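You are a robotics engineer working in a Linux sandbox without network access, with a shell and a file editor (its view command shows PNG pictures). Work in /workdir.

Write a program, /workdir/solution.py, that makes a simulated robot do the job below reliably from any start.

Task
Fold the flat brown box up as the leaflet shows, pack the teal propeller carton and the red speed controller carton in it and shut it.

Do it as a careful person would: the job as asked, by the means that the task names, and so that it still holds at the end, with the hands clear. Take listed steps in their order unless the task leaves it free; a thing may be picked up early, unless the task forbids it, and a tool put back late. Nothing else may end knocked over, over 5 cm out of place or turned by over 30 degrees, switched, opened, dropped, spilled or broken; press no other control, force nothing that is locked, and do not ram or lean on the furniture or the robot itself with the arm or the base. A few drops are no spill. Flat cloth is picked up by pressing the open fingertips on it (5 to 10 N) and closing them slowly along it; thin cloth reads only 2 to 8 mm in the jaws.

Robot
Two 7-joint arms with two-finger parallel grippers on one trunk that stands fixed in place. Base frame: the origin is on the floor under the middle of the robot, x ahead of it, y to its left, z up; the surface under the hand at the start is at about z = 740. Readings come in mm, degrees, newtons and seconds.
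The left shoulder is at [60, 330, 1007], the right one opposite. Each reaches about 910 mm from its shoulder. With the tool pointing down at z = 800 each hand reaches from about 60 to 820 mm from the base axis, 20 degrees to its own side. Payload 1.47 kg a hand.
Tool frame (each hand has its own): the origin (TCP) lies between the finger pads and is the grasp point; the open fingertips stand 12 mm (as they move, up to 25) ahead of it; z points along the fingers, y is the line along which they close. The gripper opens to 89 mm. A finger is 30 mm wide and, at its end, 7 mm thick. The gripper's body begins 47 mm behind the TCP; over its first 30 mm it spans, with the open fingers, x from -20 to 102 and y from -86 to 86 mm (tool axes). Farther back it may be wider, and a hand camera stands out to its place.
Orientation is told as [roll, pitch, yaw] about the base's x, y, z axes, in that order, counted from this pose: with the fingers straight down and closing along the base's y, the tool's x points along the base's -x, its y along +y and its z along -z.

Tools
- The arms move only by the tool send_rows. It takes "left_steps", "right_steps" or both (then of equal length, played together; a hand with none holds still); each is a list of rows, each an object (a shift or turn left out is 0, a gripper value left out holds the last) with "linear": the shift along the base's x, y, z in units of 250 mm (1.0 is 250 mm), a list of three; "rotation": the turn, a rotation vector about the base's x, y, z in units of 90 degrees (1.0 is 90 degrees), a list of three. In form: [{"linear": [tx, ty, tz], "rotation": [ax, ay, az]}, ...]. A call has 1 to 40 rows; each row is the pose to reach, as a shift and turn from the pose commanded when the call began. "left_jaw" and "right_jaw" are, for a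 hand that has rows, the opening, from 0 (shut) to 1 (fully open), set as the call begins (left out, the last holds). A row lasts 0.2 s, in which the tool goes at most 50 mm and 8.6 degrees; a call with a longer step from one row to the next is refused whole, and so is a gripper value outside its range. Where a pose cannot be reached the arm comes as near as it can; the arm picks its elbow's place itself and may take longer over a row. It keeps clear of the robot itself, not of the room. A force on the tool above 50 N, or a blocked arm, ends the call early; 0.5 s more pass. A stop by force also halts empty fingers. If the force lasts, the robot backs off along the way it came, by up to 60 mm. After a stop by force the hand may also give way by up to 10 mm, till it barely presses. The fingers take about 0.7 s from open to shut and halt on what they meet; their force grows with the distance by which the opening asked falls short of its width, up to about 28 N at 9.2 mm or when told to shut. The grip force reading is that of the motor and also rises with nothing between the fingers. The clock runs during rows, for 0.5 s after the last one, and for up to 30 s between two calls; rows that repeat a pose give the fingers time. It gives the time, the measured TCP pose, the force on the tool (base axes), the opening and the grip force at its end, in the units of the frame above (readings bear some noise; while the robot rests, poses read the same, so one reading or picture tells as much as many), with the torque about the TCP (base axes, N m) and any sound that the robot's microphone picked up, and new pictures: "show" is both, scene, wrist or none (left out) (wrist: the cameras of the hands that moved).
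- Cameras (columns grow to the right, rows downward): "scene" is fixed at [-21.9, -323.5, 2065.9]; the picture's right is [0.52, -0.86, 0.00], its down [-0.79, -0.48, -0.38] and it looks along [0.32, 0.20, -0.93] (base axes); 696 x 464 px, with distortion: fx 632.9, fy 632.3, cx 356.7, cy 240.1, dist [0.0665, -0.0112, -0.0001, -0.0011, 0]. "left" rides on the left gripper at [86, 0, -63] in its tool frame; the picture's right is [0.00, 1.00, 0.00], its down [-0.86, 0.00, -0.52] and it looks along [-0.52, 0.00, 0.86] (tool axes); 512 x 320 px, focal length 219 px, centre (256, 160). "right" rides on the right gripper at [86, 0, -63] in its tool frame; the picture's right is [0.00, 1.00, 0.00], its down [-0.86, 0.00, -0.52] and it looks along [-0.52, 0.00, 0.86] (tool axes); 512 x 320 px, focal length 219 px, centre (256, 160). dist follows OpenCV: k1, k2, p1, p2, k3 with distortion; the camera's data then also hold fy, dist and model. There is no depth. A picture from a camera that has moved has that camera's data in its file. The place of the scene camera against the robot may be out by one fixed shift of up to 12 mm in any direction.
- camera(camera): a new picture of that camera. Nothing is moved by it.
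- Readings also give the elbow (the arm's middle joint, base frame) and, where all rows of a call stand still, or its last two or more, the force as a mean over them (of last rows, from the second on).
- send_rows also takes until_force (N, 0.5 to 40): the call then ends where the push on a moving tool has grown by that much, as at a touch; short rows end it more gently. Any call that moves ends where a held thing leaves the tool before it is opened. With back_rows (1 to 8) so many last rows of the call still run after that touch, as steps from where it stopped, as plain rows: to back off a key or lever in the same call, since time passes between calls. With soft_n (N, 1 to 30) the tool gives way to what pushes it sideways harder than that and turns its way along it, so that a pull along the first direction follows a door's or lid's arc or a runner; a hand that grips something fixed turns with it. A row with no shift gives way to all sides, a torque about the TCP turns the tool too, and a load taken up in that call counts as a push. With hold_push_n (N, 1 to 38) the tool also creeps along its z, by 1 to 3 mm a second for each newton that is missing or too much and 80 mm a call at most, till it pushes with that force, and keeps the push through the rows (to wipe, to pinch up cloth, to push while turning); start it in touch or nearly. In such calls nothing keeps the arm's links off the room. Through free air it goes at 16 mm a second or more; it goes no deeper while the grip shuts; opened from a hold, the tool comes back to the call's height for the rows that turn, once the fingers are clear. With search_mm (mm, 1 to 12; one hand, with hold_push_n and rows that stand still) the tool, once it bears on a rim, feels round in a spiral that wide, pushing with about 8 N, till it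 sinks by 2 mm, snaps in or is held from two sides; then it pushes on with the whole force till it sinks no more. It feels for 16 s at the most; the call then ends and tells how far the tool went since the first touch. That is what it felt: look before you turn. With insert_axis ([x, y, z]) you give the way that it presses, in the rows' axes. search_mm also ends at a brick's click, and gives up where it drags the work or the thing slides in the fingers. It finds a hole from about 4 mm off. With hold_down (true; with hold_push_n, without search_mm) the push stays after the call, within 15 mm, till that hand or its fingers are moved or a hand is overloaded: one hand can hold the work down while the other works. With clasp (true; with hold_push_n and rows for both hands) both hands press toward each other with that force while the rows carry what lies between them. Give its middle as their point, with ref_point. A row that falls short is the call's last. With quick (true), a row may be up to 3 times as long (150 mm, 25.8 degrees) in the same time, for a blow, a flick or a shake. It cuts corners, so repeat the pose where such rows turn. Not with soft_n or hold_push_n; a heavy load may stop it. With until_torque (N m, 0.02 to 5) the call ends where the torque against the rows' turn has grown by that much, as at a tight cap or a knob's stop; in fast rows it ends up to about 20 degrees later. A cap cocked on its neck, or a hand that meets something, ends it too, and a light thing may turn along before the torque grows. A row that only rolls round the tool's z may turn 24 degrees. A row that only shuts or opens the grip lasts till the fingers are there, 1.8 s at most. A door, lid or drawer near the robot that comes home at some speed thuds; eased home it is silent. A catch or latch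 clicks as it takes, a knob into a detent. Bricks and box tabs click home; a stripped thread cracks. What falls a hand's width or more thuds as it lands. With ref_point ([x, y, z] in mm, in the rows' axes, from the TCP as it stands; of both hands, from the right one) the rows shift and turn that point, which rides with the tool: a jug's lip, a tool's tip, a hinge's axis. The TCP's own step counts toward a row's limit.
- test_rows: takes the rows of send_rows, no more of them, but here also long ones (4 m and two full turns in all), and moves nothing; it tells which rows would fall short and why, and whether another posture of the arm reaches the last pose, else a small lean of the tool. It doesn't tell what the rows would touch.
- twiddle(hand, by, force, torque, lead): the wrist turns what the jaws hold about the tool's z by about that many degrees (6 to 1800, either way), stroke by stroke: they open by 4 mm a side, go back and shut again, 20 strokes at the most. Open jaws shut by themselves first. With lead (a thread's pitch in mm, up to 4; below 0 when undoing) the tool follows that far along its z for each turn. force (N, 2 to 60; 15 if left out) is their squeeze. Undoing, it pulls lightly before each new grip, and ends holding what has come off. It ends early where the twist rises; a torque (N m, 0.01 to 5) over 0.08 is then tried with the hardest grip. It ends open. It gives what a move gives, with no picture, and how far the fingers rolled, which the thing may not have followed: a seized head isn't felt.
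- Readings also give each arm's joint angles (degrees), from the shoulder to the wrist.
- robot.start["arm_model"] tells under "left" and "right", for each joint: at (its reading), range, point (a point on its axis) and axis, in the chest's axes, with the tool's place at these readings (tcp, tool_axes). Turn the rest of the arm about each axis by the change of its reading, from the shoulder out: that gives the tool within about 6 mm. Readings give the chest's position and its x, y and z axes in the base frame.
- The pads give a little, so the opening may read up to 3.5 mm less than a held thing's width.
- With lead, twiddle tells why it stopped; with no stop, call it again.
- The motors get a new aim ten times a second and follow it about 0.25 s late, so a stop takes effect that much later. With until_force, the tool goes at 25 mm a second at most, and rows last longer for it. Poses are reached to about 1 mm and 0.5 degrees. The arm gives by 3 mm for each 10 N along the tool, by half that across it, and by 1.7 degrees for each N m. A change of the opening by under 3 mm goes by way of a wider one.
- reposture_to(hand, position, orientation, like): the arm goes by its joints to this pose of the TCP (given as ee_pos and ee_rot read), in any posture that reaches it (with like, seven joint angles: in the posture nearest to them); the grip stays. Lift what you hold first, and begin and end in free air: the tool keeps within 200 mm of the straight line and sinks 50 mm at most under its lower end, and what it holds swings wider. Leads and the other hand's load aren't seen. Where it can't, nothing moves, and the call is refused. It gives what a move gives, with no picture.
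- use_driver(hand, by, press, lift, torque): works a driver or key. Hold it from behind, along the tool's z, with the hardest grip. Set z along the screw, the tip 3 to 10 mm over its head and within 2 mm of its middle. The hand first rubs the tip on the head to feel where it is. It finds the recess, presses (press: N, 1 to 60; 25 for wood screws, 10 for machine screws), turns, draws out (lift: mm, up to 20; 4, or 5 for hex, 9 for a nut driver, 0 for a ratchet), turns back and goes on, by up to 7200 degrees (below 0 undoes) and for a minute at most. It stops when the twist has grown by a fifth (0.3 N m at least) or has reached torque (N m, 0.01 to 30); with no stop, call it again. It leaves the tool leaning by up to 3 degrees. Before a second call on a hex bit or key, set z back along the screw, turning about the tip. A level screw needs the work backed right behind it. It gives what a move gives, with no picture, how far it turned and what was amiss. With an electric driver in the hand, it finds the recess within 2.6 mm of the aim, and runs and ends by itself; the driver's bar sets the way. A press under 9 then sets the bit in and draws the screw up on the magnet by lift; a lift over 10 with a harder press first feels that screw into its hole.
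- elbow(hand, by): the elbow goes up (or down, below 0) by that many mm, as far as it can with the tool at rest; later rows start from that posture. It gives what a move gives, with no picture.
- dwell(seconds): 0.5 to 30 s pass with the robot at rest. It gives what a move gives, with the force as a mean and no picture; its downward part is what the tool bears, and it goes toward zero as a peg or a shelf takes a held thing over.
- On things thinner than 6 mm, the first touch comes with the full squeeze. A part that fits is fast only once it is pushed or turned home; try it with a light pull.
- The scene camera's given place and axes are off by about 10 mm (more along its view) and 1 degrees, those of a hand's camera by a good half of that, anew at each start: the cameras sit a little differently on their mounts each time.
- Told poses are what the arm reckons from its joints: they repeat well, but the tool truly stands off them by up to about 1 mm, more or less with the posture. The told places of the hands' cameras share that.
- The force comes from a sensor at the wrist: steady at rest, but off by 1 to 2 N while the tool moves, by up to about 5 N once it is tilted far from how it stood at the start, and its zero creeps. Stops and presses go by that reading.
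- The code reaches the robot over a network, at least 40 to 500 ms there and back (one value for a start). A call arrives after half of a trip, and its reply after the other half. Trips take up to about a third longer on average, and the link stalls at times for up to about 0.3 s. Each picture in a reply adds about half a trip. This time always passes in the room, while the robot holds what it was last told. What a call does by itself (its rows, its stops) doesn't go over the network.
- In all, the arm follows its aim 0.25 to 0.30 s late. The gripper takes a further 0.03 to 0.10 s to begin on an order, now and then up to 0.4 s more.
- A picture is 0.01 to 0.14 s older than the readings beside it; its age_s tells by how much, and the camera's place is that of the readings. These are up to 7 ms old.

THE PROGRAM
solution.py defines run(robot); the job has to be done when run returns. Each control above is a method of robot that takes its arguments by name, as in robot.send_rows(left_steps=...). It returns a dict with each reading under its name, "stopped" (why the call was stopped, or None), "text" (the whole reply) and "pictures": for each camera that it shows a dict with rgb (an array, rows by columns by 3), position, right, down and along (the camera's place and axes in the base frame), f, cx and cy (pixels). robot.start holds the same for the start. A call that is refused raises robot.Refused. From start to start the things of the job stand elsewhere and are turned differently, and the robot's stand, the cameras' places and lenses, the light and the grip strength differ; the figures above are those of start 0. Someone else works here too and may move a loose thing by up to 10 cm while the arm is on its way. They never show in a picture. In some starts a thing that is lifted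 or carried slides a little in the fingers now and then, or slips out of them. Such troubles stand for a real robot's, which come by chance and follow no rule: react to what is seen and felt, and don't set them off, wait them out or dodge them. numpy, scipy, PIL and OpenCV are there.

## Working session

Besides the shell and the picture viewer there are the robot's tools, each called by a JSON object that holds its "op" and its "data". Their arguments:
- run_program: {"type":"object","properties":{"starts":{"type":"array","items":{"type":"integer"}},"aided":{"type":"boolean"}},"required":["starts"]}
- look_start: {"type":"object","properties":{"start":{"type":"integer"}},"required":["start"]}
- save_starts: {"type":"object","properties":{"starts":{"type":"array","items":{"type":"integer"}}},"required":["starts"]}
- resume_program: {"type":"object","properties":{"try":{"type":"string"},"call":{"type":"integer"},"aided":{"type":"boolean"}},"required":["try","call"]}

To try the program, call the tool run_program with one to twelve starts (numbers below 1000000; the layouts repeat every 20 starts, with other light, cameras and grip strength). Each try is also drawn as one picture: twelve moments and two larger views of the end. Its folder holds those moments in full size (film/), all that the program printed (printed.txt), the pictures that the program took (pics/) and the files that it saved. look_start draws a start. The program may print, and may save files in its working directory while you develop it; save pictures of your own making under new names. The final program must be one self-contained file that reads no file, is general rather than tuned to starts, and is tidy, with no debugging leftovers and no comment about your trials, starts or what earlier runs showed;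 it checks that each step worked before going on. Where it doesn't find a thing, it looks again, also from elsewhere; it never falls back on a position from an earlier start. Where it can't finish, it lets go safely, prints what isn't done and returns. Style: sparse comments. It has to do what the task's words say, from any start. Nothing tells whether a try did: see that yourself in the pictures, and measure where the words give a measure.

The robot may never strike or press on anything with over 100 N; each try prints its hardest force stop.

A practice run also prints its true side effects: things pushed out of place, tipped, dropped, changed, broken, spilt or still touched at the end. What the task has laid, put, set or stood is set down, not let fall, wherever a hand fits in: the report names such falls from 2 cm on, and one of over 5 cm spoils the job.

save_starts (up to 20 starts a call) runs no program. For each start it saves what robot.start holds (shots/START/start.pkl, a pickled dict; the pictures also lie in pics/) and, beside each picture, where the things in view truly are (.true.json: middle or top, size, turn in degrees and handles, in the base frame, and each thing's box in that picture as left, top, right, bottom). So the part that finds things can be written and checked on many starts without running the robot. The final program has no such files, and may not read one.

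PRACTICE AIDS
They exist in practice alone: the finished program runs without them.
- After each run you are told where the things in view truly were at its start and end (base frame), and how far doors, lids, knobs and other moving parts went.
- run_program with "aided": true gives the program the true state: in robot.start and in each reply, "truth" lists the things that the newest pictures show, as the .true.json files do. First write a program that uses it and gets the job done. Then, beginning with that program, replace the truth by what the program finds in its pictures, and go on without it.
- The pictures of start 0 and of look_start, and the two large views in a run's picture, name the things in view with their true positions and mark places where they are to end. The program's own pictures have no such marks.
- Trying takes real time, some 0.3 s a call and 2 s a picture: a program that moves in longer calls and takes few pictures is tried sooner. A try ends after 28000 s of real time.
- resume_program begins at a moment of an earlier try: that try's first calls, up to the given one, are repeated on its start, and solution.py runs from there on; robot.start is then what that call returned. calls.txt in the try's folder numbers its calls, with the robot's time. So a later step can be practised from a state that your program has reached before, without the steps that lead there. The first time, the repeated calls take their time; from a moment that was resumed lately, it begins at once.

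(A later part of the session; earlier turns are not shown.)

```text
truly, at the start (base frame, mm): flat brown box middle [624.0, 290.0, 741.0], turned -179.0 degrees; teal propeller carton middle [616.0, -267.0, 750.0], turned -167.0 degrees; flat brown box inside top [624.0, 288.0, 743.0], turned -179.0 degrees; red speed controller carton middle [628.0, -143.0, 750.0], turned -115.0 degrees; flat brown box right side middle [513.0, 288.0, 741.0], turned to 0.0 degrees (shut 90.0, open 0.0); flat brown box right back ear middle [515.0, 187.0, 741.0], turned to 0.0 degrees (shut 90.0, open 0.0); flat brown box lid flap middle [630.0, 1.0, 741.0], turned to 0.0 degrees (shut 90.0, open 0.0); flat brown box right lid wing middle [528.0, 87.0, 741.0], turned to 0.0 degrees (shut 90.0, open 0.0); flat brown box right front ear middle [511.0, 390.0, 741.0], turned to -0.0 degrees (shut 90.0, open 0.0); flat brown box lid middle [628.0, 93.0, 741.0], turned to 0.0 degrees (shut 90.0, open 0.0); flat brown box back wall middle [626.0, 189.0, 741.0], turned to -0.0 degrees (shut 90.0, open 0.0); flat brown box front wall middle [622.0, 391.0, 741.0], turned to -0.0 degrees (shut 90.0, open 0.0); flat brown box wall top middle [621.0, 419.0, 741.0], turned to -0.0 degrees (shut 90.0, open 0.0); flat brown box inner wall middle [620.0, 447.0, 741.0], turned to 0.0 degrees (shut 90.0, open 0.0)
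truly, at the end (base frame, mm): flat brown box middle [521.0, 134.0, 741.0], turned -180.0 degrees; flat brown box inside top [521.0, 132.0, 743.0], turned -180.0 degrees; flat brown box back wall middle [521.0, 56.0, 766.0], turned to 87.4 degrees (shut 90.0, open 0.0); flat brown box left back ear middle [580.0, 61.0, 766.0], turned to 89.4 degrees (shut 90.0, open 0.0); flat brown box right back ear middle [462.0, 60.0, 766.0], turned to 89.7 degrees (shut 90.0, open 0.0); flat brown box lid middle [521.0, 127.0, 791.0], turned to 92.0 degrees (shut 90.0, open 0.0); flat brown box left lid wing middle [602.0, 130.0, 773.0], turned to 93.2 degrees (shut 90.0, open 0.0); flat brown box right lid wing middle [439.0, 130.0, 772.0], turned to 89.5 degrees (shut 90.0, open 0.0); flat brown box left side middle [608.0, 134.0, 766.0], turned to 89.2 degrees (shut 90.0, open 0.0); flat brown box right side middle [434.0, 133.0, 766.0], turned to 89.1 degrees (shut 90.0, open 0.0); flat brown box wall top middle [520.0, 207.0, 791.0], turned to 78.6 degrees (shut 90.0, open 0.0); flat brown box lid flap middle [521.0, 199.0, 772.0], turned to 87.6 degrees (shut 90.0, open 0.0); flat brown box inner wall middle [520.0, 204.0, 768.0], turned to 100.4 degrees (shut 90.0, open 0.0); flat brown box right front ear middle [463.0, 207.0, 766.0], turned to 89.6 degrees (shut 90.0, open 0.0); flat brown box front wall middle [520.0, 211.0, 766.0], turned to 89.5 degrees (shut 90.0, open 0.0); flat brown box left front ear middle [578.0, 208.0, 766.0], turned to 89.6 degrees (shut 90.0, open 0.0)
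truly, parts that move: flat brown box right side turns from 90 (shut) to 0 (open) degrees: 0 at the start, -0.2 to 160 on the way, 89.1 at the end; flat brown box right back ear turns from 90 (shut) to 0 (open) degrees: 0 at the start, -74.6 to 172.1 on the way, 89.7 at the end; flat brown box lid flap turns from 90 (shut) to 0 (open) degrees: 0 at the start, -0.8 to 133.3 on the way, 87.6 at the end; flat brown box right lid wing turns from 90 (shut) to 0 (open) degrees: 0 at the start, 0 to 171.3 on the way, 89.5 at the end; flat brown box right front ear turns from 90 (shut) to 0 (open) degrees: -0 at the start, -74.6 to 172.1 on the way, 89.6 at the end; flat brown box lid turns from 90 (shut) to 0 (open) degrees: 0 at the start, -0.9 to 92 on the way, 92 at the end; flat brown box back wall turns from 90 (shut) to 0 (open) degrees: -0 at the start, -0 to 90.6 on the way, 87.4 at the end; flat brown box front wall turns from 90 (shut) to 0 (open) degrees: -0 at the start, -0.1 to 91.4 on the way, 89.5 at the end
The box is folded, packed and shut.

start 206: the program ran to its end; ended at 1042 s after 513 calls; force stops 0; side effects: none; picture: runs/089_start206/film.png
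truly, at the start (base frame, mm): flat brown box middle [604.0, 266.0, 742.0], turned -6.0 degrees; teal propeller carton middle [478.0, -114.0, 750.0], turned -86.0 degrees; flat brown box inside top [604.0, 267.0, 743.0], turned -6.0 degrees; red speed controller carton middle [740.0, -171.0, 750.0], turned 77.0 degrees; flat brown box left side middle [493.0, 278.0, 742.0], turned to 0.0 degrees (shut 90.0, open 0.0); flat brown box left front ear middle [482.0, 176.0, 742.0], turned to -0.0 degrees (shut 90.0, open 0.0); flat brown box left back ear middle [504.0, 378.0, 741.0], turned to 0.0 degrees (shut 90.0, open 0.0); flat brown box front wall middle [593.0, 165.0, 742.0], turned to -0.0 degrees (shut 90.0, open 0.0); flat brown box back wall middle [614.0, 366.0, 742.0], turned to 0.1 degrees (shut 90.0, open 0.0); flat brown box wall top middle [590.0, 137.0, 742.0], turned to 0.0 degrees (shut 90.0, open 0.0); flat brown box inner wall middle [587.0, 110.0, 742.0], turned to 0.0 degrees (shut 90.0, open 0.0); flat brown box left lid wing middle [525.0, 476.0, 742.0], turned to -0.0 degrees (shut 90.0, open 0.0); flat brown box lid middle [625.0, 462.0, 742.0], turned to 0.2 degrees (shut 90.0, open 0.0); flat brown box right side middle [714.0, 254.0, 742.0], turned to 0.0 degrees (shut 90.0, open 0.0); flat brown box right front ear middle [703.0, 152.0, 742.0], turned to -0.0 degrees (shut 90.0, open 0.0); flat brown box right back ear middle [725.0, 354.0, 741.0], turned to 0.0 degrees (shut 90.0, open 0.0)
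truly, at the end (base frame, mm): flat brown box middle [467.0, 94.0, 741.0], turned -1.0 degrees; flat brown box back wall middle [467.0, 171.0, 766.0], turned to 87.5 degrees (shut 90.0, open 0.0); flat brown box lid middle [467.0, 101.0, 791.0], turned to 91.9 degrees (shut 90.0, open 0.0); flat brown box left lid wing middle [386.0, 98.0, 773.0], turned to 94.6 degrees (shut 90.0, open 0.0); flat brown box left side middle [380.0, 95.0, 766.0], turned to 89.1 degrees (shut 90.0, open 0.0); flat brown box right side middle [553.0, 93.0, 766.0], turned to 89.1 degrees (shut 90.0, open 0.0); flat brown box wall top middle [466.0, 20.0, 791.0], turned to 79.5 degrees (shut 90.0, open 0.0); flat brown box lid flap middle [466.0, 29.0, 772.0], turned to 87.7 degrees (shut 90.0, open 0.0); flat brown box inner wall middle [466.0, 24.0, 768.0], turned to 99.5 degrees (shut 90.0, open 0.0); flat brown box front wall middle [466.0, 17.0, 766.0], turned to 89.5 degrees (shut 90.0, open 0.0); box leaflet middle [907.0, 199.0, 873.0], turned -109.0 degrees
truly, parts that move: flat brown box left side turns from 90 (shut) to 0 (open) degrees: 0 at the start, -0.3 to 160.3 on the way, 89.1 at the end; flat brown box left front ear turns from 90 (shut) to 0 (open) degrees: -0 at the start, -75.8 to 172.1 on the way, 89.6 at the end; flat brown box left back ear turns from 90 (shut) to 0 (open) degrees: 0 at the start, -75.7 to 172.1 on the way, 90.8 at the end; flat brown box front wall turns from 90 (shut) to 0 (open) degrees: -0 at the start, -0.2 to 91.1 on the way, 89.5 at the end; flat brown box back wall turns from 90 (shut) to 0 (open) degrees: 0.1 at the start, -0 to 90.7 on the way, 87.5 at the end; flat brown box wall top turns from 90 (shut) to 0 (open) degrees: 0 at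 the start, 0 to 80.9 on the way, 79.5 at the end; flat brown box inner wall turns from 90 (shut) to 0 (open) degrees: 0 at the start, 0 to 126 on the way, 99.5 at the end; flat brown box left lid wing turns from 90 (shut) to 0 (open) degrees: -0 at the start, -0.2 to 171.3 on the way, 94.6 at the end
The box is folded, packed and shut.

start 207: the program ran to its end; ended at 992 s after 505 calls; force stops 0; side effects: none; picture: runs/089_start207/film.png
truly, at the start (base frame, mm): flat brown box middle [454.0, 142.0, 741.0], turned -152.0 degrees; teal propeller carton middle [604.0, -225.0, 750.0], turned -118.0 degrees; flat brown box inside top [455.0, 141.0, 743.0], turned -152.0 degrees; red speed controller carton middle [378.0, -196.0, 750.0], turned 174.0 degrees; flat brown box right side middle [356.0, 90.0, 741.0], turned to 0.0 degrees (shut 90.0, open 0.0); flat brown box right front ear middle [308.0, 180.0, 741.0], turned to -0.0 degrees (shut 90.0, open 0.0); flat brown box right back ear middle [404.0, 1.0, 741.0], turned to 0.0 degrees (shut 90.0, open 0.0); flat brown box front wall middle [406.0, 232.0, 741.0], turned to -0.0 degrees (shut 90.0, open 0.0); flat brown box back wall middle [502.0, 53.0, 741.0], turned to -0.0 degrees (shut 90.0, open 0.0); flat brown box wall top middle [393.0, 256.0, 741.0], turned to -0.0 degrees (shut 90.0, open 0.0); flat brown box right lid wing middle [460.0, -82.0, 741.0], turned to 0.0 degrees (shut 90.0, open 0.0); flat brown box inner wall middle [380.0, 280.0, 741.0], turned to 0.0 degrees (shut 90.0, open 0.0); flat brown box left side middle [552.0, 195.0, 741.0], turned to 0.0 degrees (shut 90.0, open 0.0); flat brown box left front ear middle [504.0, 285.0, 741.0], turned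 to -0.0 degrees (shut 90.0, open 0.0); flat brown box lid flap middle [591.0, -112.0, 741.0], turned to 0.0 degrees (shut 90.0, open 0.0); flat brown box left back ear middle [600.0, 106.0, 741.0], turned to 0.0 degrees (shut 90.0, open 0.0)
truly, at the end (base frame, mm): flat brown box middle [496.0, 176.0, 741.0], turned -180.0 degrees; flat brown box inside top [496.0, 175.0, 743.0], turned -180.0 degrees; flat brown box back wall middle [497.0, 99.0, 766.0], turned to 87.5 degrees (shut 90.0, open 0.0); flat brown box right back ear middle [437.0, 103.0, 766.0], turned to 90.6 degrees (shut 90.0, open 0.0); flat brown box left back ear middle [556.0, 104.0, 766.0], turned to 90.6 degrees (shut 90.0, open 0.0); flat brown box lid middle [496.0, 169.0, 791.0], turned to 91.9 degrees (shut 90.0, open 0.0); flat brown box right lid wing middle [416.0, 172.0, 773.0], turned to 94.6 degrees (shut 90.0, open 0.0); flat brown box left lid wing middle [577.0, 173.0, 773.0], turned to 94.5 degrees (shut 90.0, open 0.0); flat brown box right side middle [410.0, 176.0, 766.0], turned to 89.1 degrees (shut 90.0, open 0.0); flat brown box left side middle [583.0, 177.0, 766.0], turned to 89.1 degrees (shut 90.0, open 0.0); flat brown box wall top middle [496.0, 250.0, 791.0], turned to 76.9 degrees (shut 90.0, open 0.0); flat brown box right front ear middle [438.0, 250.0, 766.0], turned to 89.6 degrees (shut 90.0, open 0.0); flat brown box front wall middle [496.0, 253.0, 766.0], turned to 89.6 degrees (shut 90.0, open 0.0); flat brown box inner wall middle [496.0, 246.0, 768.0], turned to 102.1 degrees (shut 90.0, open 0.0); flat brown box lid flap middle [496.0, 242.0, 772.0], turned to 87.7 degrees (shut 90.0, open 0.0); flat brown box left front ear middle [554.0, 250.0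, 766.0], turned to 89.6 degrees (shut 90.0, open 0.0)
truly, parts that move: flat brown box right side turns from 90 (shut) to 0 (open) degrees: 0 at the start, -0.1 to 160.5 on the way, 89.1 at the end; flat brown box right front ear turns from 90 (shut) to 0 (open) degrees: -0 at the start, -76.5 to 172 on the way, 89.6 at the end; flat brown box right back ear turns from 90 (shut) to 0 (open) degrees: 0 at the start, -76.5 to 172 on the way, 90.6 at the end; flat brown box front wall turns from 90 (shut) to 0 (open) degrees: -0 at the start, -0.2 to 91.3 on the way, 89.6 at the end; flat brown box back wall turns from 90 (shut) to 0 (open) degrees: -0 at the start, -0 to 90.7 on the way, 87.5 at the end; flat brown box wall top turns from 90 (shut) to 0 (open) degrees: -0 at the start, -0 to 80.4 on the way, 76.9 at the end; flat brown box right lid wing turns from 90 (shut) to 0 (open) degrees: 0 at the start, 0 to 172 on the way, 94.6 at the end; flat brown box inner wall turns from 90 (shut) to 0 (open) degrees: 0 at the start, 0 to 124.4 on the way, 102.1 at the end
The box is folded, packed and shut.

start 208: the program ran to its end; ended at 866 s after 515 calls; force stops 0; side effects: none; picture: runs/089_start208/film.png
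truly, at the start (base frame, mm): flat brown box middle [485.0, 188.0, 741.0], turned -176.0 degrees; teal propeller carton middle [389.0, -320.0, 750.0], turned -37.0 degrees; flat brown box inside top [485.0, 186.0, 743.0], turned -176.0 degrees; red speed controller carton middle [493.0, -232.0, 750.0], turned 114.0 degrees; flat brown box right side middle [374.0, 181.0, 741.0], turned to 0.0 degrees (shut 90.0, open 0.0); flat brown box lid flap middle [504.0, -100.0, 741.0], turned to 0.0 degrees (shut 90.0, open 0.0); flat brown box back wall middle [492.0, 87.0, 741.0], turned to -0.0 degrees (shut 90.0, open 0.0); flat brown box right back ear middle [381.0, 80.0, 741.0], turned to 0.0 degrees (shut 90.0, open 0.0); flat brown box front wall middle [479.0, 289.0, 741.0], turned to -0.0 degrees (shut 90.0, open 0.0); flat brown box right front ear middle [368.0, 283.0, 741.0], turned to -0.0 degrees (shut 90.0, open 0.0); flat brown box wall top middle [477.0, 317.0, 741.0], turned to -0.0 degrees (shut 90.0, open 0.0); flat brown box left side middle [596.0, 195.0, 741.0], turned to 0.0 degrees (shut 90.0, open 0.0); flat brown box inner wall middle [475.0, 344.0, 741.0], turned to 0.0 degrees (shut 90.0, open 0.0); flat brown box left back ear middle [602.0, 95.0, 741.0], turned to 0.0 degrees (shut 90.0, open 0.0); flat brown box lid middle [498.0, -9.0, 741.0], turned to 0.0 degrees (shut 90.0, open 0.0); flat brown box right lid wing middle [398.0, -19.0, 741.0], turned to 0.0 degrees (shut 90.0, open 0.0)
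truly, at the end (base frame, mm): flat brown box middle [434.0, 195.0, 741.0], turned 179.0 degrees; flat brown box inside top [434.0, 193.0, 743.0], turned 179.0 degrees; flat brown box back wall middle [432.0, 117.0, 766.0], turned to 87.5 degrees (shut 90.0, open 0.0); flat brown box right back ear middle [373.0, 123.0, 766.0], turned to 90.3 degrees (shut 90.0, open 0.0); flat brown box left back ear middle [492.0, 120.0, 766.0], turned to 90.5 degrees (shut 90.0, open 0.0); flat brown box lid middle [434.0, 188.0, 791.0], turned to 91.9 degrees (shut 90.0, open 0.0); flat brown box wall top middle [436.0, 268.0, 791.0], turned to 77.3 degrees (shut 90.0, open 0.0); flat brown box right lid wing middle [352.0, 193.0, 773.0], turned to 90.6 degrees (shut 90.0, open 0.0); flat brown box left lid wing middle [515.0, 189.0, 773.0], turned to 93.1 degrees (shut 90.0, open 0.0); flat brown box right side middle [347.0, 196.0, 766.0], turned to 89.1 degrees (shut 90.0, open 0.0); flat brown box left side middle [521.0, 193.0, 766.0], turned to 89.1 degrees (shut 90.0, open 0.0); flat brown box front wall middle [436.0, 271.0, 766.0], turned to 89.6 degrees (shut 90.0, open 0.0); flat brown box inner wall middle [436.0, 264.0, 768.0], turned to 101.7 degrees (shut 90.0, open 0.0); flat brown box lid flap middle [435.0, 260.0, 772.0], turned to 87.7 degrees (shut 90.0, open 0.0); flat brown box left front ear middle [493.0, 267.0, 766.0], turned to 89.6 degrees (shut 90.0, open 0.0); flat brown box right front ear middle [378.0, 269.0, 766.0], turned to 89.6 degrees (shut 90.0, open 0.0)
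truly, parts that move: flat brown box right side turns from 90 (shut) to 0 (open) degrees: 0 at the start, 0 to 160.4 on the way, 89.1 at the end; flat brown box lid flap turns from 90 (shut) to 0 (open) degrees: 0 at the start, -0.6 to 134.2 on the way, 87.7 at the end; flat brown box back wall turns from 90 (shut) to 0 (open) degrees: -0 at the start, -0 to 90.6 on the way, 87.5 at the end; flat brown box right back ear turns from 90 (shut) to 0 (open) degrees: 0 at the start, -76.2 to 172 on the way, 90.3 at the end; flat brown box front wall turns from 90 (shut) to 0 (open) degrees: -0 at the start, -0.2 to 91.4 on the way, 89.6 at the end; flat brown box right front ear turns from 90 (shut) to 0 (open) degrees: -0 at the start, -76.3 to 172 on the way, 89.6 at the end; flat brown box wall top turns from 90 (shut) to 0 (open) degrees: -0 at the start, -0 to 80.3 on the way, 77.3 at the end; flat brown box left side turns from 90 (shut) to 0 (open) degrees: 0 at the start, 0 to 160.1 on the way, 89.1 at the end
The box is folded, packed and shut.

start 209: the program ran to its end; ended at 127 s after 77 calls; force stops 0; side effects: none; picture: runs/089_start209/film.png
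truly, at the start (base frame, mm): flat brown box middle [470.0, 155.0, 741.0], turned -150.0 degrees; teal propeller carton middle [441.0, -232.0, 750.0], turned -133.0 degrees; flat brown box inside top [471.0, 154.0, 743.0], turned -150.0 degrees; red speed controller carton middle [688.0, -273.0, 750.0], turned 168.0 degrees; flat brown box front wall middle [419.0, 243.0, 741.0], turned to -0.0 degrees (shut 90.0, open 0.0); flat brown box wall top middle [405.0, 267.0, 741.0], turned to -0.0 degrees (shut 90.0, open 0.0); flat brown box right side middle [373.0, 100.0, 741.0], turned to 0.0 degrees (shut 90.0, open 0.0); flat brown box right front ear middle [322.0, 189.0, 741.0], turned to -0.0 degrees (shut 90.0, open 0.0); flat brown box inner wall middle [392.0, 291.0, 741.0], turned to 0.0 degrees (shut 90.0, open 0.0); flat brown box right lid wing middle [482.0, -69.0, 741.0], turned to 0.0 degrees (shut 90.0, open 0.0); flat brown box left side middle [566.0, 211.0, 741.0], turned to 0.0 degrees (shut 90.0, open 0.0); flat brown box back wall middle [520.0, 67.0, 741.0], turned to -0.0 degrees (shut 90.0, open 0.0); flat brown box left front ear middle [515.0, 299.0, 741.0], turned to -0.0 degrees (shut 90.0, open 0.0); flat brown box right back ear middle [424.0, 13.0, 741.0], turned to 0.0 degrees (shut 90.0, open 0.0); flat brown box left back ear middle [616.0, 123.0, 741.0], turned to 0.0 degrees (shut 90.0, open 0.0); flat brown box lid flap middle [614.0, -95.0, 741.0], turned to 0.0 degrees (shut 90.0, open 0.0)
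truly, at the end (base frame, mm): flat brown box middle [485.0, 148.0, 742.0], turned -178.0 degrees; teal propeller carton middle [467.0, -232.0, 750.0], turned -132.0 degrees; flat brown box inside top [486.0, 146.0, 743.0], turned -178.0 degrees; red speed controller carton middle [688.0, -273.0, 750.0], turned 168.0 degrees; flat brown box lid flap middle [494.0, -141.0, 742.0], turned to 0.0 degrees (shut 90.0, open 0.0); flat brown box lid middle [492.0, -49.0, 742.0], turned to 0.0 degrees (shut 90.0, open 0.0); flat brown box inner wall middle [481.0, 304.0, 742.0], turned to -0.0 degrees (shut 90.0, open 0.0); flat brown box right lid wing middle [391.0, -56.0, 742.0], turned to 0.0 degrees (shut 90.0, open 0.0); flat brown box left lid wing middle [592.0, -49.0, 742.0], turned to 0.0 degrees (shut 90.0, open 0.0); flat brown box wall top middle [482.0, 277.0, 742.0], turned to 0.0 degrees (shut 90.0, open 0.0); flat brown box front wall middle [482.0, 249.0, 742.0], turned to 0.1 degrees (shut 90.0, open 0.0); flat brown box right front ear middle [371.0, 247.0, 742.0], turned to -0.0 degrees (shut 90.0, open 0.0); flat brown box back wall middle [489.0, 46.0, 742.0], turned to -0.0 degrees (shut 90.0, open 0.0); flat brown box left front ear middle [593.0, 254.0, 742.0], turned to 0.1 degrees (shut 90.0, open 0.0); flat brown box right back ear middle [378.0, 44.0, 742.0], turned to 0.0 degrees (shut 90.0, open 0.0); flat brown box left back ear middle [600.0, 50.0, 742.0], turned to 0.0 degrees (shut 90.0, open 0.0)
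truly, parts that move: flat brown box front wall turns from 90 (shut) to 0 (open) degrees: -0 at the start, -0 to 0.1 on the way, 0.1 at the end; flat brown box wall top turns from 90 (shut) to 0 (open) degrees: -0 at the start, -0 to -0 on the way, 0 at the end; flat brown box right side turns from 90 (shut) to 0 (open) degrees: 0 at the start, 0 to 0 on the way, -0 at the end; flat brown box right front ear turns from 90 (shut) to 0 (open) degrees: -0 at the start, -0 to -0 on the way, -0 at the end; flat brown box inner wall turns from 90 (shut) to 0 (open) degrees: 0 at the start, 0 to 0 on the way, -0 at the end; flat brown box right lid wing turns from 90 (shut) to 0 (open) degrees: 0 at the start, 0 to 0 on the way, 0 at the end; flat brown box left side turns from 90 (shut) to 0 (open) degrees: 0 at the start, 0 to 0 on the way, 0 at the end; flat brown box back wall turns from 90 (shut) to 0 (open) degrees: -0 at the start, -0 to -0 on the way, -0 at the end
Stopped: the right hand did not get to its place. Not done: make room, raise the sides, turn the ears in, raise and lock the front wall, raise the back wall, fold the lid's wings and flap, pack the cartons, shut the lid.
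```

```bash
cd /workdir && cat runs/089_start209/calls.txt | tail -30 | cut -c1-260; ls runs/089_start209 runs/089_start209/pics; cat src/20_hands.py
```

```text
48 79.4 s send_rows
49 80.5 s send_rows
50 81.7 s send_rows
51 83.3 s send_rows
52 84.7 s send_rows
53 86.0 s send_rows
54 87.8 s send_rows
55 88.8 s send_rows
56 91.7 s send_rows
57 92.9 s dwell
58 93.1 s camera
59 97.4 s send_rows
60 99.2 s send_rows
61 102.5 s send_rows
62 103.5 s send_rows
63 104.7 s send_rows
64 105.8 s send_rows
65 108.0 s send_rows
66 109.2 s dwell
67 109.4 s camera
68 113.6 s send_rows
69 115.2 s send_rows
70 117.1 s send_rows
71 119.1 s send_rows
72 120.5 s send_rows
73 121.4 s send_rows
74 122.6 s send_rows
75 123.5 s send_rows
76 124.7 s send_rows
77 127.3 s send_rows
runs/089_start209:
calls.txt
film
film.png
pics
printed.txt
solution.py

runs/089_start209/pics:
000_left.json
000_left.png
000_right.json
000_right.png
000_scene.json
000_scene.png
006_left.json
006_left.png
012_right.json
012_right.png
018_right.json
018_right.png
021_left.json
021_left.png
026_left.json
026_left.png
031_left.json
031_left.png
035_left.json
035_left.png
040_left.json
040_left.png
045_left.json
045_left.png
072_left.json
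072_left.png
084_left.json
084_left.png
def reach(jaw):
    """How far the fingertips stand ahead of the TCP at this opening."""
    return math.sqrt(55.0 ** 2 - (jaw / 2 - 9) ** 2) - 29.8


def attitude(cam, lean=(0, 0, 0)):
    """Fingers down, the camera toward cam, the wrist leant toward lean by its length in degrees."""
    x = unit([cam[0], cam[1], 0])
    R = np.column_stack([x, np.cross(-Z, x), -Z])
    deg = np.linalg.norm(lean)
    return turn(np.cross(Z, lean), deg) @ R if deg > 1e-6 else R


def split(h, R):
    """The inverse of attitude: the yaw within what this wrist can turn, and the lean."""
    axis = np.cross(Z, -R[:, 2])
    s = np.linalg.norm(axis)
    deg = math.degrees(math.atan2(s, -R[2, 2]))
    lean = np.cross(axis, Z) / s * deg if s > 1e-6 else np.zeros(3)
    x = (turn(axis, -deg) @ R if s > 1e-6 else R)[:, 0]
    low = -35 if h == "left" else -325
    return (math.degrees(math.atan2(-x[1], -x[0])) - low) % 360 + low, lean


def other(h):
    return "left" if h == "right" else "right"


class Hands:
    """Moves of the fingertips, given in the box's frame."""

    def __init__(self, robot):
        self.robot = robot
        self.arms = Arms(robot)
        self.jaw = {h: self.arms.width(h) for h in HANDS}
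        self.pressing = {}
        self.push = None
        self.table = 740.0
        self.box = None
        self.deepest = 1000.0

    def move(self, h, way=None, jaw=None, **opts):
        if jaw is not None:
            self.jaw[h] = jaw
        if other(h) in self.pressing:  # a stop slackens both arms
            opts["after_stop"] = lambda: self.bear_down(other(h))
        return self.arms.go(**{h: way}, jaw=None if jaw is None else {h: jaw}, **opts)

    def shifted(self, h, d):
        return self.arms.cmd[h][0] + d, self.arms.cmd[h][1]

    def route(self, h, goal, over):
        """Up, across and down; from or to a place deep on the bench it goes round in front of the leaflet."""
        (p0, R0), (p1, R1) = self.arms.cmd[h], goal
        z = self.table + over
        a, b = vec(p0[0], p0[1], max(p0[2], z)), vec(p1[0], p1[1], max(p1[2], z))
        way, end = [(a, R0)], [goal]
        if abs(a[1] - b[1]) > 120 and not self.pressing:
            if a[0] > self.deepest:
                a = vec(self.deepest, *a[1:])
                way.append((a, R0))
            if b[0] > self.deepest:
                end.insert(0, (b, R1))
                b = vec(self.deepest, *b[1:])
        (y0, l0), (y1, l1) = split(h, R0), split(h, R1)
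        n = max(1, math.ceil(abs(y1 - y0) / 45))
        for s in np.arange(1, n + 1) / n:
            way.append((a + (b - a) * s, attitude(turn(Z, y0 + (y1 - y0) * s) @ -X, l0 + (l1 - l0) * s)))
        return way + end

    def mind_elbow(self, h):
        """Keeps the elbow up; the right one also inside its shoulder, since a wall may be close on that side."""
        arms = self.arms
        if abs(arms.last[h + "_elbow"][1]) > (400 if h == "right" else 520):
            arms.last = self.robot.elbow(hand=h, by=200)
        if h == "right" and arms.last["right_elbow"][1] < -338 and arms.cmd[h][0][2] > self.table + 90:
            arms.reposture(h, arms.cmd[h], np.array(arms.last["right_joint angles"]), -295)

    def travel(self, h, way, jaw=None, mm=40.0):
        """Follows a route in stretches, minding the elbow in between."""
        outer = h == "right" and min(p[1] for p, _ in way) < -150
        if outer:
            way = self.arms.steps({h: way}, 110, 46)[h]
        while way:
            n = 1 if outer else 3 if len(way) == 3 else 2
            self.mind_elbow(h)
            why = self.move(h, way[:n], jaw, mm=mm)
            if why:
                return why
            way = way[n:]

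    def fly(self, h, goal, jaw=None, over=110, exact=True):
        self.let_go(h)
        way = self.route(h, goal, over)
        if jaw is not None and abs(jaw - self.jaw[h]) > 1 and way[0][0][2] > self.arms.cmd[h][0][2] + 1:
            self.move(h, way.pop(0))
        why = self.travel(h, way, jaw)
        if exact and not why and np.linalg.norm(self.arms.pose(h)[0] - goal[0]) > 1.5:
            self.arms.cmd[h] = self.arms.pose(h)
            why = self.move(h, goal)
        if why or np.linalg.norm(self.arms.pose(h)[0] - goal[0]) > (6 if exact else 120):
            self.log("fly", h, self.arms.last[h + "_joint angles"], goal[0])
            raise Unfinished(f"the {h} hand did not get to its place")

    def tip(self, p, cam, lean=(0, 0), jaw=0.0, pad=None, frame=None):
        """The pose with the fingertips' middle at p, or the tip of the pad on the side given."""
        frame = frame or self.box
        R = attitude(frame.way(cam), frame.way(lean))
        q = frame.point(p) - reach(jaw) * R[:, 2]
        if pad is not None:
            q -= np.sign(R[:, 1] @ frame.way(pad)) * R[:, 1] * jaw / 2
        return q, R

    def felt(self, h):
        return self.arms.force(h) @ self.box.axes

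    def above(self, h, pose):
        return (self.arms.pose(h)[0] - pose[0])[2]

    def end_of(self, h):
        """+1 for the hand at the lid's end of the box, -1 for the hand at its front."""
        return 1 if (self.box.axes[1, 1] > 0) == (h == "left") else -1

    def hand_at(self, end):
        return "left" if self.end_of("left") == end else "right"

    def feel(self, h, at, z, depth=2.0):
        """Presses lightly on a surface expected at height z; gives the height at which it is met, or None."""
        free = self.felt(h)[2]
        stopped = self.move(h, at(z - depth), mm=4, hold=2, until_force=15)
        if stopped or self.felt(h)[2] - free > 1.5:
            return self.above(h, at(0))

    def press(self, h, at, z, push, start=11):
        """Sets the shut fingers on the surface expected at height z and keeps pressing straight down on it."""
        self.fly(h, at(z + start), jaw=0, over=max(110, z + start + 40))
        free = self.felt(h)
        if start > 12:
            self.move(h, at(z + 8), mm=6)
        met = self.feel(h, at, z, 1.0)
        met = self.feel(h, at, z, 4.5) if met is None else met
        self.log("touch", h, met)
        if met is None or abs(met - z) > 5:
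            self.move(h, self.shifted(h, 60 * Z))
            return False
        self.pressing[h], self.push = at(met + 3), free + push * Z
        self.move(h, at(met - 0.35 * push), mm=4, hold=1)
        self.bear_down(h)
        self.log("hold", h)
        return self.holds(h)

    def bear_down(self, h):
        for _ in range(7):
            error = self.felt(h) - self.push
            if np.abs(error).max() < 2.5:
                break
            self.move(h, self.shifted(h, self.box.way(np.clip(0.4 * error, -5, 5))), mm=4, hold=1)
        self.log("eased", h, _)

    def holds(self, h):
        return h in self.pressing and self.felt(h)[2] > self.push[2] - 14

    def let_go(self, h, away=100 * Z):
        if h in self.pressing:
            p, R = self.pressing.pop(h)
            self.move(h, (p, R), mm=6)
            self.move(h, (p + away, R), mm=16)
```

View /workdir/runs/089_start209/film.png

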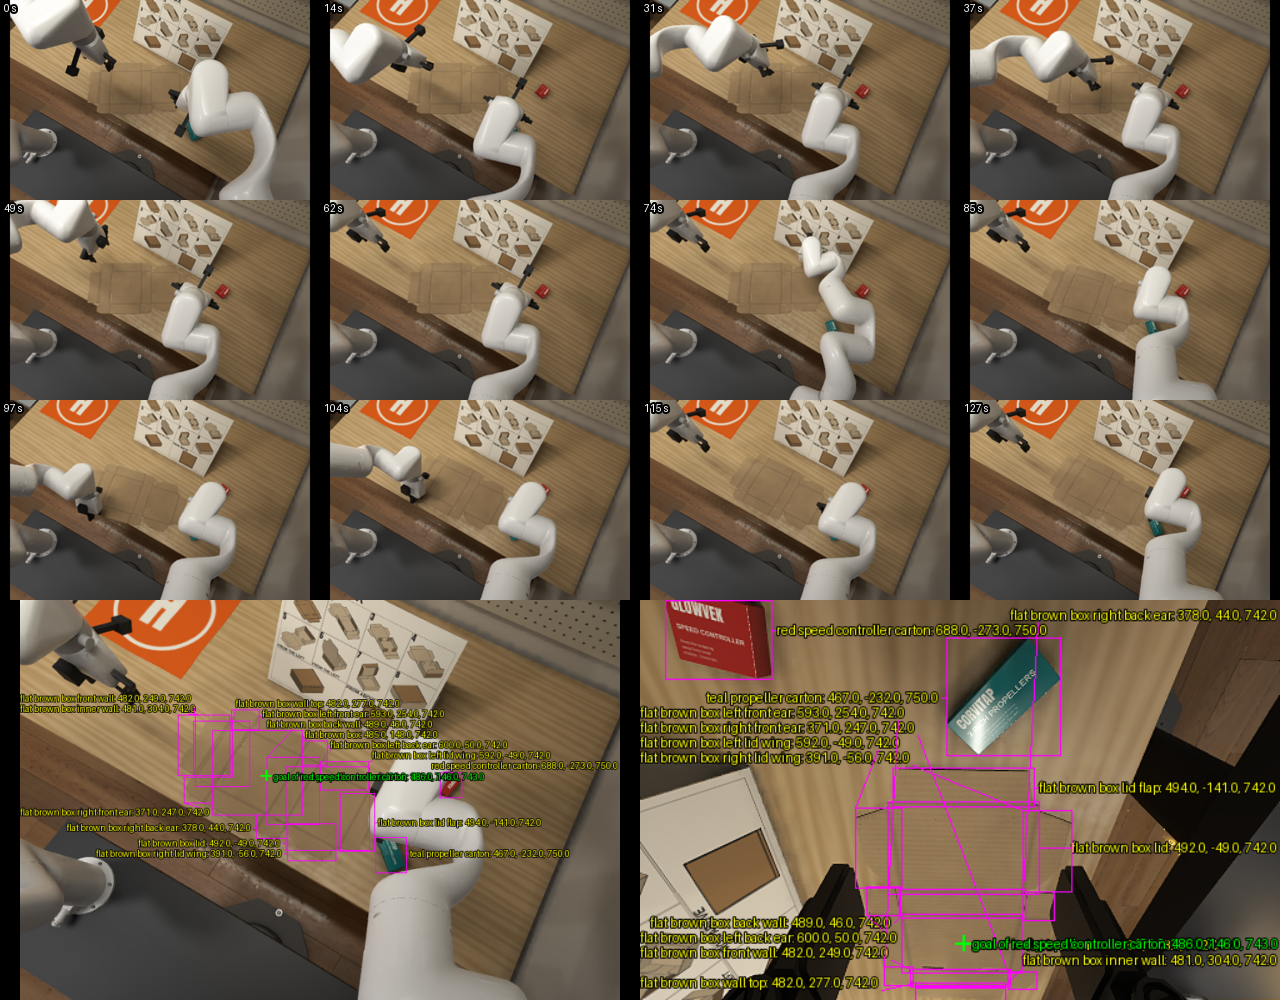

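```bash
cd /workdir && cat build.sh src/exp.py src/dbg.py && cat src/30_sight.py && bash build.sh
```

```text
cd /workdir; : > solution.py; for f in src/[0-9]*.py src/dbg.py src/exp.py; do cat $f >> solution.py; printf '\n\n' >> solution.py; done; python3 -m py_compile solution.py
_run=run; _init=Job.__init__; JOB=[]; _gu=Job.give_up
def init2(self,robot): _init(self,robot); JOB.append(self)
def gu2(self):
    import traceback; print(traceback.format_exc()[-500:]); _gu(self)
Job.__init__=init2; Job.give_up=gu2
@quiet
def run(robot):
    DEEP.update(("swing","upright","entered","free"))
    try: _run(robot)
    finally: j=JOB[-1]; print('edge',j.edge,[(r,f1(p.min(0)-(j.edge,0)),f1(p.max(0)-(j.edge,0))) for p,r in j.clutter or []])
import pickle
SHORT={'left side':'sL','right side':'sR','left front ear':'efL','right front ear':'efR','left back ear':'ebL','right back ear':'ebR','front wall':'fw','wall top':'top','inner wall':'in','back wall':'bw','lid':'lid','left lid wing':'wL','right lid wing':'wR','lid flap':'flap'}
DEEP=set(); SEEN={}; SHOTS=[]; SAID={}
def things(r): return {t['name'].replace('flat brown box ',''):t for t in r.get('truth',[])}
def angles(r):
    T=things(r); out=[]
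    for k,s in SHORT.items():
        if k in T and abs(T[k]['now']-SAID.get(k,0))>=1.5: out.append(f"{s}={T[k]['now']:.0f}"); SAID[k]=T[k]['now']
    return ' '.join(out)
def true_frame(r):
    T=things(r); b=T['flat brown box']; c=vec(*b['centre']); c[2]=740
    return Frame(c,turn(Z,b['yaw'])@Y)
def notes(r): return [l[:170] for l in r['text'].split('\n') if any(w in l for w in ('short','leant','sound','click','heard','left the','slid','clear of'))]
def f1(v): return '['+' '.join(f'{x:.1f}' for x in v)+']'
def _log(self,tag,h,*more):
    r=self.arms.last
    if tag in DEEP: r=dict(r,truth=self.robot.camera(camera='scene')['truth']+r['truth'])
    p,R=self.arms.pose(h); b=things(r).get('flat brown box')
    print(f"{r['t']:.0f}s",tag,h[0],*[f'{m:.1f}' if isinstance(m,float) else m for m in more],(r['stopped'] or '')[:7],*((f1(self.box.local(p+reach(self.arms.width(h))*R[:,2])),'F',f1(self.felt(h))) if self.box else ()),angles(r),
          *(('H',f1(self.felt(other(h))),f1(self.box.local(self.arms.pose(other(h))[0]))) if other(h) in self.pressing else ()),
          *(('box',f1(self.box.local(b['centre'])[:2]),round((b['yaw']-math.degrees(math.atan2(-self.box.axes[0,1],self.box.axes[1,1]))+180)%360-180),b['tilt'] or '') if b and self.box else ()))
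Hands.log=_log
def _picture(self,h):
    self.robot.dwell(seconds=0.5)
    r=self.robot.camera(camera=h); pic=r['pictures'][h]; SEEN.update(things(r))
    SHOTS.append(dict(hand=h,stage=self.stage,pic=pic,pose=self.arms.pose(h),truth=r.get('truth',[]),t=self.arms.last['t'],pressing=set(self.pressing),mount=self.mount[h],guess=self.box and (self.box.origin,self.box.axes[:,1])))
    return remounted(pic,self.mount[h])
Sight.picture=_picture
def tframe(sh):
    T=things(sh)
    if 'flat brown box' not in T: return None
    b=T['flat brown box']; c=np.array(b['centre'][:2],float); a=np.radians(b['yaw']); v=np.array([-np.sin(a),np.cos(a)]); u=np.array([v[1],-v[0]])
    P=np.array([c]+[T[k]['centre'][:2] for k in ('front wall','wall top','inner wall','back wall','lid','lid flap') if k in T],float)-c
    A=np.vstack([np.column_stack([np.ones(len(P)),P@v]),[0,57]]); k=np.linalg.lstsq(A,np.append(P@u,0),rcond=None)[0]
    return Frame(np.append(c+k[0]*u,740),v+k[1]*u)
def _note(self,f,a,b):
    sh=SHOTS[-1]; head=f"   see {len(SHOTS)-1} {sh['hand'][0]} {self.stage}"
    if isinstance(f,np.ndarray):
        t=[t for s in SHOTS[-5:] for k,t in things(s).items() if k.startswith(b[0])]; C=f+CUBE*CARTONS[b[0]]@a.T
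        print('fallen',len(SHOTS)-1,b[0],f1(self.box.local(f)),'tilt',round(math.degrees(math.acos(abs(a[2,2])))),f'top {C[:,2].max()-740:.0f} mis {b[1]:.2f}',*(('err',f1(f-t[-1]['centre']),t[-1]['tilt'],t[-1]['foot_top_z'][1]-740,t[-1]['yaw']) if t else ()))
    elif isinstance(f,Carton):
        t=[t for k,t in things(sh).items() if k.startswith(a)]; e=''
        if t:
            t=t[0]; yaw=t['yaw']+(0 if t['size'][0]>t['size'][1] else 90)
            e='err '+f1([*(f.frame.origin-t['centre'])[:2],(math.degrees(math.atan2(f.frame.axes[1,1],f.frame.axes[0,1]))-yaw+90)%180-90])
        print(head,a,f.size[2],f1(f.frame.origin[:2]),f'{b:.2f}',e)
    else:
        t=tframe(sh); e=''
        if t: p=t.local(sh['pose'][0])[:2].clip(-200,200); e='err '+f1([*(t.local(f.point(p))[:2]-p),f.skew()-t.skew()])
        print(head,f1([*f.origin[:2],f.skew()]),f'{a:.1f}',f1(b),e)
Sight.note=_note
def quiet(f):
    import io,contextlib,traceback
    def g(robot):
        buf=io.StringIO(); SEEN.update(things(robot.start))
        try:
            with contextlib.redirect_stdout(buf):
                try: f(robot)
                except Exception: print(traceback.format_exc()[-700:])
        finally:
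            buf.write(str({k:v for k,v in NEED.items() if v>600})+str({k:v for k,v in ELB.items() if v<-345})+'\n')
            open("log.txt","w").write(buf.getvalue()); pickle.dump(SHOTS,open("shots.pkl","wb"))
    return g
def resumed(robot,S,stage=None,pressing=(),held_at=None):
    j=Job(robot); j.stage=stage or S['stage']; j.pressing={h:(j.arms.pose(h)[0]+5*Z,j.arms.pose(h)[1]) for h in pressing}; j.held_at=held_at; j.push=vec(0,0,31)
    j.mount={h:np.array(m) for h,m in zip(HANDS,S['mount'])}; j.edge=S['edge']; j.box=Frame((*S['box'][:2],740),S['box'][2:]); j.clutter=[]
    return j
SH={'left':vec(60,330,1007),'right':vec(60,-330,1007)}; NEED={}; ELB={}
def need(h,p,R):
    f=p-247*R[:,2]-SH[h]; a=f@R[:,2]; r=np.linalg.norm(f-a*R[:,2])
    return math.hypot(a,r-76)
_go=Arms.go
def go2(self,*a,**k):
    import sys
    out=_go(self,*a,**k); f=sys._getframe(1)
    while f.f_code.co_name in ('move','fly','go','travel'): f=f.f_back
    for h in HANDS:
        if k.get(h) is not None: NEED[f.f_code.co_name]=max(NEED.get(f.f_code.co_name,0),round(need(h,*self.cmd[h])))
    ELB[f.f_code.co_name]=min(ELB.get(f.f_code.co_name,0),round(self.last['right_elbow'][1]))
    n=[l for l in notes(self.last) if 'click' not in l]
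    if n or (self.last['stopped'] and 'until_force' not in k) or 'above 50' in self.last['text']: print('  !',f"{self.last['t']:.0f}s",f.f_code.co_name,n,(self.last['stopped'] or '')[:90 if 'limit at' not in self.last['text'] else 400])
    return out
Arms.go=go2
_rep=Arms.reposture; REP=[]
def rep2(self,h,pose,*a):
    b=self.last; _rep(self,h,pose,*a)
    print(f"{self.last['t']:.0f}s",'repost',h[0],'refused' if b is self.last else '',round(b[h+'_elbow'][1]),round(self.last[h+'_elbow'][1]),f1(self.pose(h)[0]-pose[0]),np.round(self.last[h+'_joint angles']).astype(int),notes(self.last) or '')
Arms.reposture=rep2
LOOKOUTS = {"open": (185, 190), "lid": (203, 145), "one wing": (203, 145), "wings": (203, 145), "packed": (120, 170)}


class Sight(Hands):
    """Finds the box and the cartons with the hands' cameras."""

    def __init__(self, robot):
        super().__init__(robot)
        self.mount = {h: np.zeros(6) for h in HANDS}
        self.stage = "flat"
        self.edge = self.edge_pics = self.clutter = None
        self.cartons = {}

    def picture(self, h):
        self.robot.dwell(seconds=0.5)  # the arm has to be still for the camera's told place to be that of the picture
        return remounted(self.robot.camera(camera=h)["pictures"][h], self.mount[h])

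    def park(self, h):
        y = 430 if h == "left" else -210
        if abs(self.arms.cmd[h][0][1]) < abs(y) - 60 or self.arms.cmd[h][0][2] < self.table + 150:
            self.fly(h, (vec(440, y, self.table + 210), attitude(X)), over=170)

    def view(self, h, spot, cam, height, lean=20.0):
        """A picture of the spot from this height, the camera leading toward cam."""
        R = attitude(cam, -lean * cam)
        p = vec(spot[0], spot[1], self.table + height)
        p -= cam * ((R @ (86, 0, -63)) @ cam - (height + 100) * math.tan(math.radians(20 - lean)))
        wrist = p - 247 * R[:, 2] - SHOULDERS[h]
        p[0] += max(0, math.sqrt(max(0, 330 ** 2 - wrist[1] ** 2)) - wrist[0])
        self.fly(h, (p, R), 89, over=min(height, 170), exact=False)
        return self.picture(h)

    def stand_by(self, h, aside=0.0, back=0.0):
        e = self.end_of(h)
        v, high = LOOKOUTS.get(self.stage, (185, 140)) if e > 0 else (-130, 140)
        self.fly(h, self.tip((aside, v + e * back, high + back), (0, e), jaw=89), 89, over=high + back + 10, exact=False)

    # ---- the box ----

    def locate(self, pic, wide):
        """Updates the box's frame from a picture; gives how far it has moved, or None if it does not show."""
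        marks = MARKS[self.stage]
        score, frame = search(pic, marks, self.box, 16, np.arange(-4.5, 5, 1.5))
        if wide:
            far = search(pic, marks, self.box, 130, np.arange(-33, 34, 1.5))
            score, frame = far if far[0] > 1.25 * score else (score, frame)
        frame, support = refine(pic, marks, frame)
        self.note(frame, score, support)
        if support.min() < 2 or support.sum() < 7:
            return None
        moved = np.linalg.norm(frame.point(OUTLINE) - self.box.point(OUTLINE), axis=1).max()
        self.box = frame
        return moved

    def track(self, h):
        """Looks at the box from this hand's end of it, again if it has moved or does not show."""
        for tries, (aside, back) in enumerate(((0, 0), (0, 0), (-35, 0), (35, 0), (-20, 20), (20, 20), (0, 0))):
            self.stand_by(h, aside, back)
            moved = self.locate(self.picture(h), wide=tries > 1 or not self.pressing)
            if moved is not None and moved < 30:
                return
        if not self.holds(other(h)):
            raise Unfinished("the box is not to be seen")

    def find_box(self, h, v, height):
        """Looks down on the box around v, from other places if need be; gives the picture."""
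        self.park(other(h))
        for dx, dy in ((0, 0), (0, 0), (40, -50), (-40, 50), (0, -120), (0, 0)):
            pic = self.view(h, self.box.point((0, v)) + (dx, dy, 0), X, height)
            moved = self.locate(pic, wide=True)
            if moved is not None and moved < 45:
                return pic
        raise Unfinished("the box is not to be seen")

    def overview(self, h, x, y, lean=31):
        self.fly(h, (vec(x, y, self.table + 280), attitude(X, -lean * X)), 89, over=280, exact=False)
        return self.picture(h)

    def survey(self):
        """Finds the bench's edge, what stands on the bench, the blank and the cartons."""
        for h, y, elbow_y in (("right", -170, -295), ("left", 200, 350)):
            self.arms.reposture(h, (vec(440, y, self.table + 280), attitude(X, -20 * X)), READY, elbow_y)
        self.edge_pics = [self.overview("left", 440, 200, 20), self.overview("right", 440, -170, 20)]
        self.edge = bench_edge(self.edge_pics, self.table)
        x = max(self.edge + 190, 490)
        pics = [self.overview("right", x, -170), self.overview("left", x, 200)]
        self.clutter = clutter(pics, self.edge, self.table)
        self.deepest = min([points[:, 0].min() for points, room in self.clutter if room > 50], default=self.edge + 360) - 60
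        for y in (200, 330, 70):
            pic = pics[1] if y == 200 else self.overview("left", x, y)
            (rival, _), (score, self.box) = sorted((find_blank(pic, Frame((self.edge + 180, y, self.table), v)) for v in (Y, -Y)),
                                                   key=lambda found: found[0])
            self.note(self.box, score, [9, rival])
            if score > max(22, 1.25 * rival):
                break
        else:
            raise Unfinished("the flat box was not found")
        for name in CARTONS:
            if not any(self.see_carton(pic, name, 0.75) for pic in pics):
                self.find_carton(name)

    def calibrate(self, hands):
        """Finds how each of these hands' cameras sits on it from four views of the flat blank."""
        for h in hands[::-1]:
            self.park(other(h))
            out = Y if h == "left" else -Y
            for _ in range(3):
                self.mount[h] = np.zeros(6)
                middle = self.box.point((0, 60))
                views = ((-out, 20, -100, 180), (X, 20, 0, 220), (X, 20, 170, 220), (out, 0, 150, 190))
                pics = [self.view(h, middle + dy * out, cam, height, lean) for cam, lean, dy, height in views]
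                self.locate(pics[-1], wide=True)
                mount, frame, misfit = fit_mount(pics, self.box)
                self.note(frame, misfit, mount)
                if misfit < 0.8:
                    self.mount[h], self.box = mount, frame
                    break
            else:
                raise Unfinished(f"the {h} camera's views of the blank do not agree")
        self.log("edge", "left", self.edge)
        self.edge = bench_edge([remounted(pic, self.mount[h]) for pic, h in zip(self.edge_pics, HANDS)], self.table)

    # ---- the cartons ----

    def see_carton(self, pic, name, good=0.85):
        """Updates a carton's place from a picture; tells whether it showed whole."""
        for middle, patch in blobs(pic, name, self.table)[:3]:
            if middle[0] > self.edge - 20 and whole(patch):
                carton, match = fit_carton(pic, name, self.table, middle, patch)
                self.note(carton, name, match)
                if match > good:
                    self.cartons[name] = carton
                    return True
        return False

    def sightings(self, name, near):
        """Places where a carton may be: near, then wherever a search of the bench shows its colour."""
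        if near is not None:
            yield near
        for dx, y in ((150, -200), (330, -200), (150, 0), (330, 0), (150, -290)):
            seen = blobs(self.overview("right", max(self.edge + dx, 490), y), name, self.table)
            yield from [middle for middle, _ in seen if middle[0] > self.edge - 20 and abs(middle[1]) < 520][:1]
        raise Unfinished(f"the {name} carton was not found")

    def close_view(self, spot, height):
        """A picture of the spot by the right hand, which leans less near its own shoulder."""
        return self.view("right", spot, X, height, 20 if spot[1] > -70 else np.interp(spot[0], (450, 600), (0, 20)))

    def find_carton(self, name, near=None):
        """Looks at a carton on the bench from close by."""
        if near is None and name in self.cartons:
            near = self.cartons[name].frame.origin
        for near in self.sightings(name, near):
            inward = unit((420, -150, 0) - near * (1, 1, 0))
            if any(self.see_carton(self.close_view(near + d * inward, 160), name) for d in (0, 90)):
                return self.cartons[name]

    def find_fallen(self, name, near):
        """The middle and the axes of a carton that may lie anyhow; one in the box is seen from between its walls."""
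        for near in self.sightings(name, near):
            sights = []
            for aside in (0 * X, 60 * Y, 65 * X, -60 * Y if near[1] > -150 else 120 * Y, -35 * X):
                pic = self.close_view((self.box.origin if self.inside(near) else near) + aside, 180)
                sights += [(pic, *seen) for seen in blobs(pic, name, self.table)[:1] if whole(seen[1])]
                if not sights:
                    break
                near = sights[-1][1]
            if len(sights) > 2:
                middle, axes, misfit = fit_fallen(sights, name)
                self.note(middle, axes, (name, misfit))
                if misfit < 2:
                    return middle, axes

    def inside(self, point, margin=0.0):
        return np.all(np.abs(self.box.local(point)[:2]) < vec(SIDE, BACK) - margin)

    def packed(self, pic, name):
        return any(self.inside(middle, 14) for middle, _ in blobs(pic, name, self.table + CARD))

    def looks_shut(self):
        """Tells whether the lid lies level with the rims and a slit shows between it and the front wall."""
        h = self.hand_at(1)
        self.park(other(h))
        for aside in (0, -35, 35):
            self.stand_by(h, aside)
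            pic = self.picture(h)
            if self.locate(pic, wide=False) is not None and len(measure(pic, SLIT, self.box, 3)) > 2:
                return True
        return False
```

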